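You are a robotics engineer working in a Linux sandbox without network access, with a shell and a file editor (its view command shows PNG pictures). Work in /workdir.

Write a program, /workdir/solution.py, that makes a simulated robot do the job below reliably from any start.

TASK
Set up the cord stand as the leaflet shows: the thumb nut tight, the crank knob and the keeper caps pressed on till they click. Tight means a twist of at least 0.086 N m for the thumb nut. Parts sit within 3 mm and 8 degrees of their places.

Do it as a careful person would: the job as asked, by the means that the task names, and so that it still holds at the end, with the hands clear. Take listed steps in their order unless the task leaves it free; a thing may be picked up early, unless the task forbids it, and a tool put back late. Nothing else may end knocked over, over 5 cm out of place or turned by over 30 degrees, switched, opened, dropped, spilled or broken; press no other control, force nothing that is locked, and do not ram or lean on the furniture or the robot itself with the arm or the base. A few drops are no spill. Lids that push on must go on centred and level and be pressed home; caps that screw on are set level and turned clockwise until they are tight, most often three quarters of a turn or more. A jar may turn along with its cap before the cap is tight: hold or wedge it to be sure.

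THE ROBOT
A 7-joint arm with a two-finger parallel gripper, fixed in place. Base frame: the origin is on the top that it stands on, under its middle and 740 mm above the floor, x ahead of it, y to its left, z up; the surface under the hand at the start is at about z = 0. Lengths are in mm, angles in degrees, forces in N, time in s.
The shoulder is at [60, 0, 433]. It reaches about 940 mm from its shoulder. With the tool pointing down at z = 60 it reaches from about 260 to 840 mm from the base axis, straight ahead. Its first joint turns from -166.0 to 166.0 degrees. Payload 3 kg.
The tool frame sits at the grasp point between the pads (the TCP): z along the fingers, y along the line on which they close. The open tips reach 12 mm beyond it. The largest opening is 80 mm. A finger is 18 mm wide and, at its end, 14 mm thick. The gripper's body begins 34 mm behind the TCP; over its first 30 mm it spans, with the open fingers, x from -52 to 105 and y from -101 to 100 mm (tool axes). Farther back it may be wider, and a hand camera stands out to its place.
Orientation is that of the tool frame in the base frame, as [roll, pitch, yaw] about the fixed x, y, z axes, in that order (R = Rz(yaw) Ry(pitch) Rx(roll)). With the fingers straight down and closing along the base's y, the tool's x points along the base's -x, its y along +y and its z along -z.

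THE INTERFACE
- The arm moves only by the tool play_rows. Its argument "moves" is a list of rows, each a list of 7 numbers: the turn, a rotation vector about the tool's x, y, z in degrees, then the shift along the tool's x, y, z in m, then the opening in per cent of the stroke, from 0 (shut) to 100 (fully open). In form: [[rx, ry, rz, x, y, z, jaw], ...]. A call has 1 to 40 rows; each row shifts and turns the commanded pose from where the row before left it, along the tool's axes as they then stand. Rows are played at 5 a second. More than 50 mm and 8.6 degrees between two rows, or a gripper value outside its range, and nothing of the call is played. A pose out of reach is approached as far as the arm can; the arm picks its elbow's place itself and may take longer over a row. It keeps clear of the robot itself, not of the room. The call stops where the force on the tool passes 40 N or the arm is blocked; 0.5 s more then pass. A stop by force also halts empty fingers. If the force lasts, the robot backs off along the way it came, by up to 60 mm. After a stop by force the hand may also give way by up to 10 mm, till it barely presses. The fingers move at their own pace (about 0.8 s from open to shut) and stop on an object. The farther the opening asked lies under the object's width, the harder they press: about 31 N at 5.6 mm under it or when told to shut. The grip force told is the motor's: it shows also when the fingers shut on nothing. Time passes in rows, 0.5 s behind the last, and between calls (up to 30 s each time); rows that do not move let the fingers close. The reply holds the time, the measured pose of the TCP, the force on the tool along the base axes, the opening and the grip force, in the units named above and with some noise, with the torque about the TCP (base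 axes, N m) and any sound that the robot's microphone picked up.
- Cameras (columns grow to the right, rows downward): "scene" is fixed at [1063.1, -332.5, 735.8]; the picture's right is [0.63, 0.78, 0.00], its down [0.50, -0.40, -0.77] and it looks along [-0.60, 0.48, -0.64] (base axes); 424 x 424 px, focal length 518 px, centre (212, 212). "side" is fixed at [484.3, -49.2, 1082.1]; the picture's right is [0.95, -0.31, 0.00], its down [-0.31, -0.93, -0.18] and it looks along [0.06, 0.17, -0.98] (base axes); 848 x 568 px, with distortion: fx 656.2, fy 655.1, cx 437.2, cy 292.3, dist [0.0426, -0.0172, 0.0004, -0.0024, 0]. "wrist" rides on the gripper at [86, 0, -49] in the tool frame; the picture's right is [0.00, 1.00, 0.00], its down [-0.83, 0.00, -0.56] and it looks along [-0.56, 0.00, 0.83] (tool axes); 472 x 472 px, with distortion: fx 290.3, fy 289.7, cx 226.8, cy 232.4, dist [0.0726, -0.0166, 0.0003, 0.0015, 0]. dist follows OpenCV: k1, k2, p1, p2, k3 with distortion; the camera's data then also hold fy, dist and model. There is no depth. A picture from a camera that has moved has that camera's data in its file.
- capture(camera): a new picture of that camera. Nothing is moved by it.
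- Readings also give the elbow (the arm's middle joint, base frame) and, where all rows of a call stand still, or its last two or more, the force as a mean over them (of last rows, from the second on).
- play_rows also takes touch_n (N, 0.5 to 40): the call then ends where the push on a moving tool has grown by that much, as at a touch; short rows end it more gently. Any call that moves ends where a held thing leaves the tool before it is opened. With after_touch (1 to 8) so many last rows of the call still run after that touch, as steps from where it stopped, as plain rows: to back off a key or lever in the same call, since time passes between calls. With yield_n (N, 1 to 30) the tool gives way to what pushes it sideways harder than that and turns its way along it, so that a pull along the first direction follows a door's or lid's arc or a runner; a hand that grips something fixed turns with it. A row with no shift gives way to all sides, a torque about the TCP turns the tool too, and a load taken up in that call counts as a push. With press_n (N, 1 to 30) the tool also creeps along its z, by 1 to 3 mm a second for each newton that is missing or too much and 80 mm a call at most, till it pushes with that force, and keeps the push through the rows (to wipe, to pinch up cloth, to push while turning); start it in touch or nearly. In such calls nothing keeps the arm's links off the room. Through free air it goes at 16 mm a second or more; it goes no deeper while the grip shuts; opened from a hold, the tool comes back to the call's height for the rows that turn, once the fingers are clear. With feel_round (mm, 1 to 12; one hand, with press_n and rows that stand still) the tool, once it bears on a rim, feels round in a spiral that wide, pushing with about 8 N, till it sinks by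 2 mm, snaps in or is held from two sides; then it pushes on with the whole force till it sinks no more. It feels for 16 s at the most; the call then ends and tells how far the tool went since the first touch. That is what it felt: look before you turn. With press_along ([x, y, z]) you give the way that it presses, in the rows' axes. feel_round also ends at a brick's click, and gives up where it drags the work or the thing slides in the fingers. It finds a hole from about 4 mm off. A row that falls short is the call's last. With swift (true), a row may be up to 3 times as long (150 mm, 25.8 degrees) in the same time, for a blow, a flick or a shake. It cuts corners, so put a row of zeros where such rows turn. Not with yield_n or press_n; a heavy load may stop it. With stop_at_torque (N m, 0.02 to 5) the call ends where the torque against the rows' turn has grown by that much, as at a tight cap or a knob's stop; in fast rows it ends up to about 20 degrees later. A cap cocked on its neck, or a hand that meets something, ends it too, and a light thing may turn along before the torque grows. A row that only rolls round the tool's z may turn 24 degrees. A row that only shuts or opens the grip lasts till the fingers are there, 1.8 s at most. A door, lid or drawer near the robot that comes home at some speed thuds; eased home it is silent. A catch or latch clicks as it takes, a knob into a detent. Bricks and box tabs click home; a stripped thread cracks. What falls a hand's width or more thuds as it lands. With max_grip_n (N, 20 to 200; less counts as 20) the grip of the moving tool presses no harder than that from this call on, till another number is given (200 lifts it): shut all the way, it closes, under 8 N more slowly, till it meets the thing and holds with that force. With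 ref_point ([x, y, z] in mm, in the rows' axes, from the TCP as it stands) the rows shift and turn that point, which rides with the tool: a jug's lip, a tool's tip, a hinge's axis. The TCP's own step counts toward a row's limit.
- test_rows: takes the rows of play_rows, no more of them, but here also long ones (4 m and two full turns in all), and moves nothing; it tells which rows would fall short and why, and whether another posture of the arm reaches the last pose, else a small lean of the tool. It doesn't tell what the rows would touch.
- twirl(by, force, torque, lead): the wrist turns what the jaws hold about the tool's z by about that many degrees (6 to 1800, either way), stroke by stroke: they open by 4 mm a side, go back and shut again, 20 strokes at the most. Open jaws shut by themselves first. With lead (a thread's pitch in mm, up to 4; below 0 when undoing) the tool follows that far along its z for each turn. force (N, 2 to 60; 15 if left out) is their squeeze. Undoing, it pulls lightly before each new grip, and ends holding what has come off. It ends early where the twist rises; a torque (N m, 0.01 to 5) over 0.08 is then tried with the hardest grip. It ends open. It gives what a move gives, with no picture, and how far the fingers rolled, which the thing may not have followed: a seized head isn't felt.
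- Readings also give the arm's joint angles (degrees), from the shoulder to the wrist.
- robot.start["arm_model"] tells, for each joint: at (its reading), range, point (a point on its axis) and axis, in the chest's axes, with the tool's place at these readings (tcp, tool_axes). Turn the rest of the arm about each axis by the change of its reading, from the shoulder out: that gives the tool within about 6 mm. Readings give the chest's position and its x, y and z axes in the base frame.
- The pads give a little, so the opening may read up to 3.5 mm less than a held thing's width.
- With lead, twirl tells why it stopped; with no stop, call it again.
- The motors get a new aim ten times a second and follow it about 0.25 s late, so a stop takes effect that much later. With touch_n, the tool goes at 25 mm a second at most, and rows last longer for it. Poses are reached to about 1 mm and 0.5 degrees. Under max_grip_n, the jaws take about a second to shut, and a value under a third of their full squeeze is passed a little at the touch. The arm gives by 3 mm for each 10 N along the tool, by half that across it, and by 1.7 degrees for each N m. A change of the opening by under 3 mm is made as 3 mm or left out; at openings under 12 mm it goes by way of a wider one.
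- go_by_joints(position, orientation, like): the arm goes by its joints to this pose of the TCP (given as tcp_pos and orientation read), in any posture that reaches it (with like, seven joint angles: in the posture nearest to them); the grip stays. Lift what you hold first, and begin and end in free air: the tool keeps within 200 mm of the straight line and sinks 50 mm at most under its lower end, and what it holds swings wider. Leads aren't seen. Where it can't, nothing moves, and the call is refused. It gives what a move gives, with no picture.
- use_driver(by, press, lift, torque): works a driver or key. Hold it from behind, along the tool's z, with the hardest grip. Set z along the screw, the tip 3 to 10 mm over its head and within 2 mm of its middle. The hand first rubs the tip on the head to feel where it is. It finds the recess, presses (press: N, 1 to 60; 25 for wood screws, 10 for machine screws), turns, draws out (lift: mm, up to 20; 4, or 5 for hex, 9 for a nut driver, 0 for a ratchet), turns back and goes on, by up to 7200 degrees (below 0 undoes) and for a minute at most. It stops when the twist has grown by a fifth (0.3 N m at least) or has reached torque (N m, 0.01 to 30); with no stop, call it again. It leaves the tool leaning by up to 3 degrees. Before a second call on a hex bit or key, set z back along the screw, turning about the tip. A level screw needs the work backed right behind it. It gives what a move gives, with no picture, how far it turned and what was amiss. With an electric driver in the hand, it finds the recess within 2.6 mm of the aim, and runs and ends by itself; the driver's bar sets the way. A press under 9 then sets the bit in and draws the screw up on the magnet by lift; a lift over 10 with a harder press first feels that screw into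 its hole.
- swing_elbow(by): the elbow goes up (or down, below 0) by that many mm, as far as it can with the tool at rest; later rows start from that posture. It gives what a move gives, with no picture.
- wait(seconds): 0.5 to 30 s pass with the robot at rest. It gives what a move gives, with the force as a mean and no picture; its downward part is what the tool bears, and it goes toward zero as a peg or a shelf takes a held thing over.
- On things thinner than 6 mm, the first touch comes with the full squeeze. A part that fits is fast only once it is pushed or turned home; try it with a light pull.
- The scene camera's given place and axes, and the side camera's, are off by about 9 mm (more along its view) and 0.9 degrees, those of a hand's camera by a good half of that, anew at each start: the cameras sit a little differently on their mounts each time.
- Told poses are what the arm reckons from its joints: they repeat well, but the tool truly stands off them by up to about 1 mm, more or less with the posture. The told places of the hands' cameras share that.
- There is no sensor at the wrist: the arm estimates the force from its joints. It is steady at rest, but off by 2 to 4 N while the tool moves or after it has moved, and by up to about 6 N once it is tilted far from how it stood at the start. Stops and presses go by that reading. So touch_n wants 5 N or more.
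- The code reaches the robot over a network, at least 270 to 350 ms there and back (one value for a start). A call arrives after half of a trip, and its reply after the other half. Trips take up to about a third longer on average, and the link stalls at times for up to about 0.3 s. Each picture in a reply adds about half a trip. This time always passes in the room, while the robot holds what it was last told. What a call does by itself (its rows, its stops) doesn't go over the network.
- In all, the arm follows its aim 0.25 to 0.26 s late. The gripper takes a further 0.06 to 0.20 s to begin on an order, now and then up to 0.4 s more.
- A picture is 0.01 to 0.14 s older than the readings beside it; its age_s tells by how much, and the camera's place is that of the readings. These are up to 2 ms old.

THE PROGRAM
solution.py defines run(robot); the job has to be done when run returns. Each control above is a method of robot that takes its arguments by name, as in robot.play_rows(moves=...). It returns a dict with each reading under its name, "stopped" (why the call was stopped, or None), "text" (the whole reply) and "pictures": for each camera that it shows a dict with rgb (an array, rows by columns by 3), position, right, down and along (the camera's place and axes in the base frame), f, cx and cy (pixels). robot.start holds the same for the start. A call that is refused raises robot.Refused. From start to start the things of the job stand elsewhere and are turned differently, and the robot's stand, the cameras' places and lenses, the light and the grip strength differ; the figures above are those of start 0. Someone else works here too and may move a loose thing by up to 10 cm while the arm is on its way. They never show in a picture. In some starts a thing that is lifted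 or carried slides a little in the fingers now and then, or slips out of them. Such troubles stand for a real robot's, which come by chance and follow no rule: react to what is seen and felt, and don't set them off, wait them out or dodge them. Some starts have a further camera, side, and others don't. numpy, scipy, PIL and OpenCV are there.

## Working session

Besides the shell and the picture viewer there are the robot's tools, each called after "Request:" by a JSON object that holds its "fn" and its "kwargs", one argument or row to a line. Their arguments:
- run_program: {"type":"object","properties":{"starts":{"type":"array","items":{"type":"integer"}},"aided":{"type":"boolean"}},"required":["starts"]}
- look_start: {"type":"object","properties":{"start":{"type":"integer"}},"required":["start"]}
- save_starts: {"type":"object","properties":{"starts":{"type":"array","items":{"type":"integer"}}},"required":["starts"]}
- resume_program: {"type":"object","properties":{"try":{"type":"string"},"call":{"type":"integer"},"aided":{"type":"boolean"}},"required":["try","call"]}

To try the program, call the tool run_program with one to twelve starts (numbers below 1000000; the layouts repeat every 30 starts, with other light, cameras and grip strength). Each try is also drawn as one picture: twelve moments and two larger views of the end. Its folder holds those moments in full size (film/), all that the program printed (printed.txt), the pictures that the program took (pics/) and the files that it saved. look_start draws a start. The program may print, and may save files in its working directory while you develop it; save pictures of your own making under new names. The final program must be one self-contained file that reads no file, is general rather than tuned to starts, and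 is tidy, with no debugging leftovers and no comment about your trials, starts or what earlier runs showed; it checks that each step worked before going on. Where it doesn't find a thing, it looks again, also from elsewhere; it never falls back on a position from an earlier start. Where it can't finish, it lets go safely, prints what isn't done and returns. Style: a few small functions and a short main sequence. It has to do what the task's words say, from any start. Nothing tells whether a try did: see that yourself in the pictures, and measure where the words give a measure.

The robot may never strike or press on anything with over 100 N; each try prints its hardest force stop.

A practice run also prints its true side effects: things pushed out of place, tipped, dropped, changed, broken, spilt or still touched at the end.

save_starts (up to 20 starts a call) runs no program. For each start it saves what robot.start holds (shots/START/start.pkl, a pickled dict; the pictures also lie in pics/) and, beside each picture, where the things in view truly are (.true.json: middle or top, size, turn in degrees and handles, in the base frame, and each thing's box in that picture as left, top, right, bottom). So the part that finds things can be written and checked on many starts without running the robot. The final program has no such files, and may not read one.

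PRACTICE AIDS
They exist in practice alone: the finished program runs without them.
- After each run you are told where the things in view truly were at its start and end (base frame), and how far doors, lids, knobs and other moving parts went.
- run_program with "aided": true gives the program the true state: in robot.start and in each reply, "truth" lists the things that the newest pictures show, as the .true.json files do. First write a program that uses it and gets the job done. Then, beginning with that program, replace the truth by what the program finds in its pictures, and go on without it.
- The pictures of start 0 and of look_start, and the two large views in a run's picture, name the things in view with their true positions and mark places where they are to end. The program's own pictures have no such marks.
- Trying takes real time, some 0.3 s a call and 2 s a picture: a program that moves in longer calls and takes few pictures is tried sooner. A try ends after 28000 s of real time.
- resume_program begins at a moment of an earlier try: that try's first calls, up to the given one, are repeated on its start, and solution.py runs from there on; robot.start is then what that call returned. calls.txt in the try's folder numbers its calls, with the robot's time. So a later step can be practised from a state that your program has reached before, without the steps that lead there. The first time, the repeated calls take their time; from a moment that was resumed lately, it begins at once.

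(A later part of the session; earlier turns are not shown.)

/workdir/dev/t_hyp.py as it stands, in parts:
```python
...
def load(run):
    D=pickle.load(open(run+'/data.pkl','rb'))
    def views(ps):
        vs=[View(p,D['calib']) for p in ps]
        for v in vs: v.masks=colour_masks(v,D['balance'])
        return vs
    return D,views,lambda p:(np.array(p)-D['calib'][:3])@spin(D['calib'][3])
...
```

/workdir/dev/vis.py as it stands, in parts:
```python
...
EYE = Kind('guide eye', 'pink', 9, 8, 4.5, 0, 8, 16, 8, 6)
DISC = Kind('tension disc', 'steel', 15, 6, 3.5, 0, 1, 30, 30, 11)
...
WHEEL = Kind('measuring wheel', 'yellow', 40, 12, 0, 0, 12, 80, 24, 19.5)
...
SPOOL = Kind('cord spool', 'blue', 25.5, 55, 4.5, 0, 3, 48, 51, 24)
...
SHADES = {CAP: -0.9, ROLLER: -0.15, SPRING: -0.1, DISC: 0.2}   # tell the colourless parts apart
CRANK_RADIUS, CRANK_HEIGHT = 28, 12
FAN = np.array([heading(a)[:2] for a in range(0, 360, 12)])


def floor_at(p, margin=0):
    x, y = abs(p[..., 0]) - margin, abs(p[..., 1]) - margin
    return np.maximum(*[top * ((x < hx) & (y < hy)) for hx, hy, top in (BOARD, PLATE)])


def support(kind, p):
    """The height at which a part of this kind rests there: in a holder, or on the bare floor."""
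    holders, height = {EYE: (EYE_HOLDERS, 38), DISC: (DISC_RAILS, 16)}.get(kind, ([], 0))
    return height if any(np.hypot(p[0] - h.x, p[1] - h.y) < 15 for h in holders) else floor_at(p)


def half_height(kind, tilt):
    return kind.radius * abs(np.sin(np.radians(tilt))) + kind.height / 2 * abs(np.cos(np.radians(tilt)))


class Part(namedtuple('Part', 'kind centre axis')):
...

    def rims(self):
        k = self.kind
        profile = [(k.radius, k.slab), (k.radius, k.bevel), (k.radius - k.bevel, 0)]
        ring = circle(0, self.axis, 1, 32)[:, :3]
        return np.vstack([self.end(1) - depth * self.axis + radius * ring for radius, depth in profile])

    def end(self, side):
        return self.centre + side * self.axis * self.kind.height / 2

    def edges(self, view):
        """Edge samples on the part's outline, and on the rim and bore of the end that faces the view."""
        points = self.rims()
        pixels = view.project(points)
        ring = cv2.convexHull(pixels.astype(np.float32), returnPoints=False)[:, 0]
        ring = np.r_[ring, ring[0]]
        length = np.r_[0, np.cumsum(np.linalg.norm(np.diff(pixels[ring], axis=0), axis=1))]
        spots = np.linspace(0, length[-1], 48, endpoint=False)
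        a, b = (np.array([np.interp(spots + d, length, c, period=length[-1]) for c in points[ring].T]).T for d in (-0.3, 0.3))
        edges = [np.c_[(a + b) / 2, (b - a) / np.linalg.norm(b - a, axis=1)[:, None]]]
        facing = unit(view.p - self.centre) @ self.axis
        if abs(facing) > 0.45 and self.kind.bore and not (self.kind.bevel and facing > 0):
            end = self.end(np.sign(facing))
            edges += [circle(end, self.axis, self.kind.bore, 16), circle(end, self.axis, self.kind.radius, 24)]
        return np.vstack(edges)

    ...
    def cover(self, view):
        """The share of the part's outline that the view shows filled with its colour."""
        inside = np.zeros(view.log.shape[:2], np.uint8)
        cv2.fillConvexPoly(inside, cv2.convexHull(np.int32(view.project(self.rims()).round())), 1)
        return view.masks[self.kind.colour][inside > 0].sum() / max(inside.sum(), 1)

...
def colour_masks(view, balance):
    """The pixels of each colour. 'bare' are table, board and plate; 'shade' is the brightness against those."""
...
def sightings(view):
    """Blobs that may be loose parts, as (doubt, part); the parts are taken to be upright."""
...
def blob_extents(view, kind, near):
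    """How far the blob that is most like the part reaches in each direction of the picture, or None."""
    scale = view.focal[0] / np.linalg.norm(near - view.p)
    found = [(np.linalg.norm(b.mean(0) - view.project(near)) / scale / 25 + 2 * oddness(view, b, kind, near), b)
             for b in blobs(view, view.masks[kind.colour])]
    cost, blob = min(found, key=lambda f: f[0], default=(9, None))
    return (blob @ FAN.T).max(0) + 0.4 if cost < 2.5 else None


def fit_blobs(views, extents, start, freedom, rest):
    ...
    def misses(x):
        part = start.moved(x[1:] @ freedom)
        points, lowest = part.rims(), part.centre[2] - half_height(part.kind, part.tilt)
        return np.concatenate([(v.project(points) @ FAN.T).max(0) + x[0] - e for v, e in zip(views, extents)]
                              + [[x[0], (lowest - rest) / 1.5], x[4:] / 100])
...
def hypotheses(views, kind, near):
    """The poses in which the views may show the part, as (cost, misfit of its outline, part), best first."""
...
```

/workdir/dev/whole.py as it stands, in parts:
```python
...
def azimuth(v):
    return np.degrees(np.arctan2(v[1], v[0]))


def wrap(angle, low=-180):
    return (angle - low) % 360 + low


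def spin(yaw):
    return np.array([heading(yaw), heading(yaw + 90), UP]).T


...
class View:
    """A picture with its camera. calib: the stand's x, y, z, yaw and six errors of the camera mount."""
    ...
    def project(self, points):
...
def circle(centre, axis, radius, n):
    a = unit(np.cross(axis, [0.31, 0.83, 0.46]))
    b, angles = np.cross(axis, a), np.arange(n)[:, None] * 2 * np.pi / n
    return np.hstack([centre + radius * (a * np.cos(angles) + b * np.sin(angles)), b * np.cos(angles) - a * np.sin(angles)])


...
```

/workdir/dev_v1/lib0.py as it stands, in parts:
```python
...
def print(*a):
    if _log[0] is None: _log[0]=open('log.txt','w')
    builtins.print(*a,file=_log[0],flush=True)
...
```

```bash
cd /workdir/dev; cat t_hyp.py; cat > t_drop.py <<'E'
import pickle,numpy as np,cv2
from act import *
np.set_printoptions(precision=1,suppress=True,linewidth=200)
def drops(runs=('022_start1','022_start4','022_start13')):
    for r in runs:
        D=pickle.load(open(f'/workdir/runs/{r}/drops.pkl','rb'))
        for name,c,pics,truth in D['drops']:
            vs=[View(p,D['calib']) for p in pics]
            for v in vs: v.masks=colour_masks(v,D['balance'])
            loc=lambda p:(np.array(p)-D['calib'][:3])@spin(D['calib'][3])
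            t=min([t for t in truth if t['name']==name],key=lambda t:np.linalg.norm(loc(t['centre'])-c))
            yield r,name,c,vs,t,D
if __name__=='__main__':
    rows=[]
    for r,name,c,vs,t,D in drops():
        print(r,name,c,t.get('tilt'),t.get('yaw'),t.get('size'))
        row=[]
        for v in vs:
            u=np.int32(v.project(c)); im=cv2.copyMakeBorder(v.picture['rgb'],90,90,90,90,0)
            row.append(im[u[1]:u[1]+180,u[0]:u[0]+180])
        rows.append(np.hstack(row))
    while len(rows)%3: rows.append(rows[0]*0)
    cv2.imwrite('/tmp/d.png',np.vstack([np.hstack(rows[i:i+3]) for i in range(0,len(rows),3)])[...,::-1])
E
python3 t_drop.py
```

```text
import pickle,sys,glob,numpy as np
from vis import *
import vis
np.set_printoptions(precision=1,suppress=True)
K={k.name:k for k in vars(vis).values() if isinstance(k,Kind)}
def load(run):
    D=pickle.load(open(run+'/data.pkl','rb'))
    def views(ps):
        vs=[View(p,D['calib']) for p in ps]
        for v in vs: v.masks=colour_masks(v,D['balance'])
        return vs
    return D,views,lambda p:(np.array(p)-D['calib'][:3])@spin(D['calib'][3])
if __name__=='__main__':
  import collections
  R=collections.defaultdict(list)
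  for run in sorted(glob.glob('/workdir/runs/01[34]_*')):
    D,views,loc=load(run)
    for name,c,axis,ps,truth in D.get('seat') or []:
        vs=views(ps); part=Part(K[name],c,axis)
        f,share=fit_edges(vs,part,part.motions(3))
        R[name].append((min(part.cover(v) for v in vs),max(part.cover(v) for v in vs),share,np.hypot(*(f.centre-c)[:2]),(f.centre-c)[2]))
  for n,r in R.items():
    r=np.array(r); print(n,len(r),'min',np.round(r.min(0),2).tolist(),'max',np.round(r.max(0),2).tolist())
022_start1 guide eye [-119.7 -230.3   25. ] 0 -51.0 [8.0, 18.0, 47.0]
022_start1 guide eye [-149.8  -42.3   34. ] 0 130.0 [8.0, 18.0, 47.0]
022_start1 cord spool [ 119.4 -304.1   27. ] 90 137.0 [51.0, 51.0, 55.0]
022_start1 cord spool [-267.8    6.7   42. ] 74 60.0 [51.0, 51.0, 55.0]
022_start4 guide eye [-120.2 -230.    25. ] 0 -98.0 [8.0, 18.0, 47.0]
022_start4 guide eye [-149.6  -26.3   34. ] 0 -127.0 [8.0, 18.0, 47.0]
022_start4 cord spool [ 133.7 -208.4   27. ] 90 -32.0 [51.0, 51.0, 55.0]
022_start4 cord spool [-144.6   12.6   46. ] 61 115.0 [51.0, 51.0, 55.0]
022_start4 measuring wheel [131.2  13.6  37. ] 15 -129.0 [80.0, 80.0, 24.0]
022_start13 guide eye [-189.3  -15.7   33. ] 0 45.0 [8.0, 18.0, 47.0]
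022_start13 cord spool [  -4.7 -369.9   26. ] 90 35.0 [51.0, 51.0, 55.0]
022_start13 cord spool [-241.6    4.1   43. ] 19 70.0 [51.0, 51.0, 55.0]
```

View /tmp/d.png

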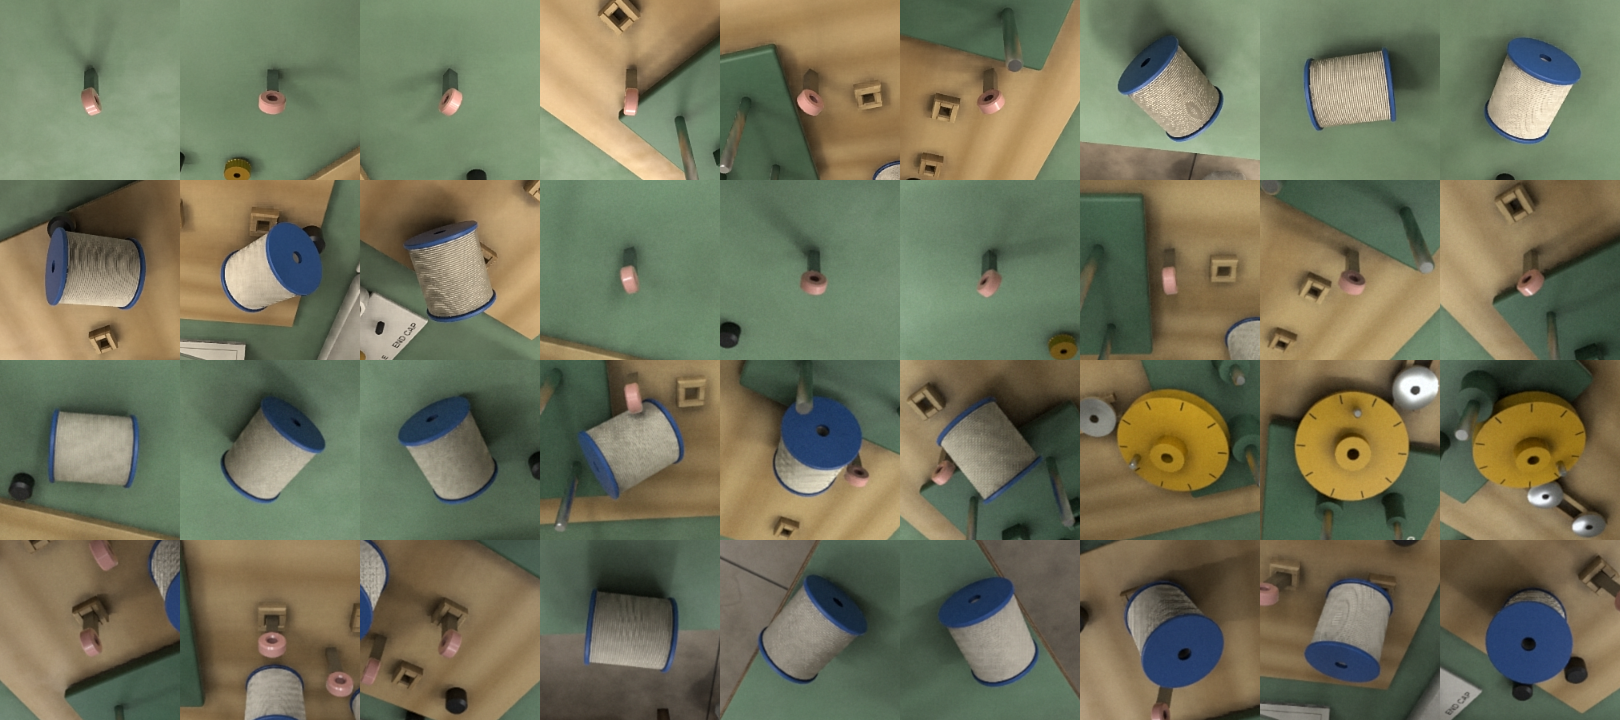

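```bash
cd /workdir/dev; python3 - <<'E'
import re
def sub(f,a,b,n=1):
    s=open(f).read(); assert s.count(a)>=1,(f,a); assert n!=1 or s.count(a)==1,(f,a,s.count(a)); open(f,'w').write(s.replace(a,b))
# vis
sub('vis.py','''    """The height at which a part of this kind rests there: in a holder, or on the bare floor."""
    holders, height = {EYE: (EYE_HOLDERS, 38), DISC: (DISC_RAILS, 16)}.get(kind, ([], 0))
    return height if any(np.hypot(p[0] - h.x, p[1] - h.y) < 15 for h in holders) else floor_at(p)
''','''    """The height at which such a part usually rests there: a disc on its rails, an eye's ring on its stem."""
    if kind is DISC and any(np.hypot(p[0] - rails.x, p[1] - rails.y) < 15 for rails in DISC_RAILS):
        return 16
    return floor_at(p) + (STEM - EYE.radius) * (kind is EYE)
''')
sub('vis.py','CRANK_RADIUS, CRANK_HEIGHT = 28, 12\n','CRANK_RADIUS, CRANK_HEIGHT = 28, 12\nSTEM = 38   # from the middle of a guide eye\'s ring to its foot\n')
sub('vis.py','''    def rims(self):
        k = self.kind
        profile = [(k.radius, k.slab), (k.radius, k.bevel), (k.radius - k.bevel, 0)]
        ring = circle(0, self.axis, 1, 32)[:, :3]
        return np.vstack([self.end(1) - depth * self.axis + radius * ring for radius, depth in profile])
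''','''    def rims(self, view):
        """Points round what has the part's colour; of a spool, that is the flange toward the view."""
        k = self.kind
        side = -1 if k is SPOOL and (view.p - self.centre) @ self.axis < 0 else 1
        profile = [(k.radius, k.slab), (k.radius, k.bevel), (k.radius - k.bevel, 0)]
        ring = circle(0, self.axis, 1, 32)[:, :3]
        return np.vstack([self.end(side) - side * depth * self.axis + radius * ring for radius, depth in profile])
''')
sub('vis.py','points = self.rims()\n','points = self.rims(view)\n')
sub('vis.py','view.project(self.rims()).round()','view.project(self.rims(view)).round()')
sub('vis.py','''        points, lowest = part.rims(), part.centre[2] - half_height(part.kind, part.tilt)
        return np.concatenate([(v.project(points) @ FAN.T)''','''        lowest = part.centre[2] - half_height(part.kind, part.tilt)
        return np.concatenate([(v.project(part.rims(v)) @ FAN.T)''')
sub('vis.py','''    scale = view.focal[0] / np.linalg.norm(near - view.p)
    found = [(np.linalg.norm(b.mean(0) - view.project(near)) / scale / 25 + 2''','''    leeway = max(25, kind.height) * view.focal[0] / np.linalg.norm(near - view.p)
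    found = [(np.linalg.norm(b.mean(0) - view.project(near)) / leeway + 2''')
open('vis.py','a').write('''

def stem_direction(views, eye):
    """The way from a guide eye's ring along its stem: down if it stands, else where the pictures are darkest."""
    if eye.centre[2] > floor_at(eye.centre) + STEM - 3 and abs(eye.axis[2]) < 0.05:
        return -UP
    ways = circle(0, eye.axis, 1, 180)[:, :3]
    light = sum(v.at(eye.centre + reach * ways).sum(1) for v in views for reach in range(14, STEM, 3))
    light, feet = sum(np.roll(light, k) for k in range(-4, 5)), eye.centre + STEM * ways
    return ways[np.argmin(np.where(feet[:, 2] > floor_at(feet, -5) - 2, light, np.inf))]
''')
E
cat > t_drop2.py <<'E'
from t_drop import *
K={k.name:k for k in (EYE,SPOOL,WHEEL)}
rng=np.random.default_rng(0)
for r,name,c,vs,t,D in drops():
    k=K[name]
    gs=sorted([(d,p) for v in vs for d,p in sightings(v) if p.kind is k and np.hypot(*(p.centre-c)[:2])<70],key=lambda s:s[0])
    print(r,name,c,t['tilt'],'yaw',round(wrap(t['yaw']-D['calib'][3])),'sight',len(gs))
    for g in [p.centre for d,p in gs[:2]]+[np.r_[c[:2]+rng.normal(0,20,2),support(k,c)+k.height/2]]:
        h=hypotheses(vs,k,g)
        print('    off',(g-c),' | '.join(f'c{x[0]:.1f} m{x[1]:.1f} t{x[2].tilt:.0f} az{azimuth(x[2].axis):.0f} {x[2].centre-c}' for x in h[:2]))
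E
python3 t_drop2.py
```

```text
022_start1 guide eye [-119.7 -230.3   25. ] 0 yaw 39 sight 3
    off [-3.8  1.   8. ] c-8.0 m4.9 t90 az34 [-0.3  0.3 13.1] | c-0.8 m12.4 t0 az0 [-1.5 -0.5 12.9]
    off [3. 3. 8.] c-7.8 m4.9 t90 az35 [-0.3  0.3 13.1] | c-0.8 m12.4 t0 az0 [-1.5 -0.5 12.9]
    off [ 2.5 -2.6  8. ] c-8.0 m4.9 t90 az34 [-0.3  0.3 13.1] | c-0.8 m12.4 t0 az0 [-1.5 -0.5 12.9]
022_start1 guide eye [-149.8  -42.3   34. ] 0 yaw -140 sight 3
    off [-3.7 -1.8  8. ] c-5.5 m6.5 t90 az42 [-0.1  0.2 13. ] | c-3.6 m12.3 t90 az-143 [-0.5 -0.2 13.4]
    off [1.4 4.2 8. ] c-5.5 m6.5 t90 az42 [-0.1  0.2 13. ] | c-2.8 m9.8 t42 az21 [-0.  -0.1 14.1]
    off [12.8  2.1  8. ] c-5.5 m6.5 t90 az42 [-0.1  0.2 13. ] | c-2.9 m10.0 t42 az22 [-0.  -0.1 14.1]
022_start1 cord spool [ 119.4 -304.1   27. ] 90 yaw -133 sight 0
    off [-10.7   7.2   0.5] c-14.6 m5.2 t90 az-43 [-0.2  0.6 -1.1] | c11.1 m28.7 t0 az0 [ -7.5  -7.8 -76.5]
022_start1 cord spool [-267.8    6.7   42. ] 74 yaw 150 sight 1
    off [-10.5 -30.7  -5.5] c-13.3 m5.3 t74 az-127 [ 0.5  0.4 -0.6] | c2.8 m18.1 t52 az-0 [-30.7 -24.1  -2.6]
    off [26.1 18.9 -5.5] c-8.0 m4.1 t74 az-127 [ 0.5  0.4 -0.6] | c5.1 m19.1 t90 az61 [-1.5  4.7  6.8]
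022_start4 guide eye [-120.2 -230.    25. ] 0 yaw 37 sight 3
    off [ 4.8 -2.   8. ] c-7.6 m4.0 t90 az33 [ 0.8 -1.6 13.1] | c-1.1 m12.0 t0 az0 [ 1.9 -0.5 11.9]
    off [0.6 2.2 8. ] c-7.4 m4.0 t90 az33 [ 0.8 -1.6 13.1] | c-1.1 m12.0 t0 az0 [ 1.9 -0.5 11.9]
    off [-14.1 -25.3   8. ] c-7.6 m4.1 t90 az33 [ 0.8 -1.6 13.1] | c-1.1 m12.0 t0 az0 [ 1.9 -0.5 11.9]
022_start4 guide eye [-149.6  -26.3   34. ] 0 yaw 8 sight 3
    off [-3.1  1.6 20. ] c-6.0 m4.9 t90 az5 [ 0.5 -0.6 13. ] | c0.2 m13.2 t0 az0 [ 0.8 -0.4 11.9]
    off [-3.1 -2.5  8. ] c-6.0 m4.9 t90 az5 [ 0.5 -0.6 13. ] | c-1.3 m15.9 t90 az16 [ 0.4 -0.6 13.1]
    off [-12.5   0.8   8. ] c-5.9 m4.9 t90 az5 [ 0.5 -0.6 13. ] | c0.2 m13.2 t0 az0 [ 0.8 -0.4 11.9]
022_start4 cord spool [ 133.7 -208.4   27. ] 90 yaw 103 sight 0
    off [-46.5  -4.4   0.5] c-16.0 m2.5 t90 az-168 [-0.  -1.  -1.6] | c12.4 m29.7 t0 az0 [ 11.2 -13.8 -80.8]
022_start4 cord spool [-144.6   12.6   46. ] 61 yaw -110 sight 1
    off [29.9  7.7  2.5] c-8.6 m10.9 t60 az11 [ 0.2 -1.6 -1.5] | c2.7 m16.7 t16 az127 [25.9 -1.6 -8.5]
    off [-24.9 -14.6  -9.5] c-0.6 m14.8 t60 az11 [ 0.2 -1.6 -1.5] | c8.3 m24.2 t0 az0 [ 16.3   1.  -22.2]
022_start4 measuring wheel [131.2  13.6  37. ] 15 yaw 6 sight 3
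    off [ -3.6  -2.  -10. ] c-6.8 m11.3 t16 az-1 [-1.1 -1.  -6.8] | c1.5 m20.7 t0 az0 [-0.7 -0.9 -4.4]
    off [ -3.8   2.9 -10. ] c-6.8 m11.3 t16 az-1 [-1.1 -1.  -6.8] | c1.5 m20.7 t0 az0 [-0.7 -0.9 -4.4]
    off [-10.9  -6.3 -10. ] c-6.8 m11.3 t16 az-1 [-1.1 -1.  -6.8] | c1.2 m20.7 t0 az0 [-0.7 -0.9 -4.5]
022_start13 guide eye [-189.3  -15.7   33. ] 0 yaw 90 sight 6
    off [-4.7 -2.4  9. ] c-5.3 m9.9 t90 az90 [-0.6  1.3 14. ] | c0.5 m14.5 t0 az0 [-0.7 -0.9 13.9]
    off [-46.8  33.9   9. ] c-4.8 m11.2 t90 az94 [-49.3  35.1  13.7] | c3.2 m17.6 t0 az0 [-48.9  34.4  14.4]
    off [ 8.2 20.9  9. ] c-5.2 m9.9 t90 az90 [-0.6  1.3 14. ] | c0.4 m14.5 t0 az0 [-0.7 -0.8 13.9]
022_start13 cord spool [  -4.7 -369.9   26. ] 90 yaw 80 sight 0
    off [-2.6 27.3  1.5] c-16.0 m2.5 t90 az-9 [-0.7  0.5 -0.7] | c11.7 m24.9 t90 az134 [-18.9  27.4 -24.1]
022_start13 cord spool [-241.6    4.1   43. ] 19 yaw 115 sight 3
    off [ 6.5  5.3 -6.5] c-5.5 m4.5 t19 az53 [-0.1 -0.3  0.5] | c5.6 m22.0 t0 az0 [ 6.2  7.4 -0.7]
    off [ 2.   3.7 -6.5] c-5.6 m4.5 t19 az53 [-0.1 -0.3  0.5] | c5.6 m22.0 t0 az0 [ 6.2  7.4 -0.7]
    off [-13.3   7.   -6.5] c-5.5 m4.5 t19 az53 [-0.1 -0.3  0.5] | c5.6 m22.0 t0 az0 [ 6.2  7.4 -0.8]
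```

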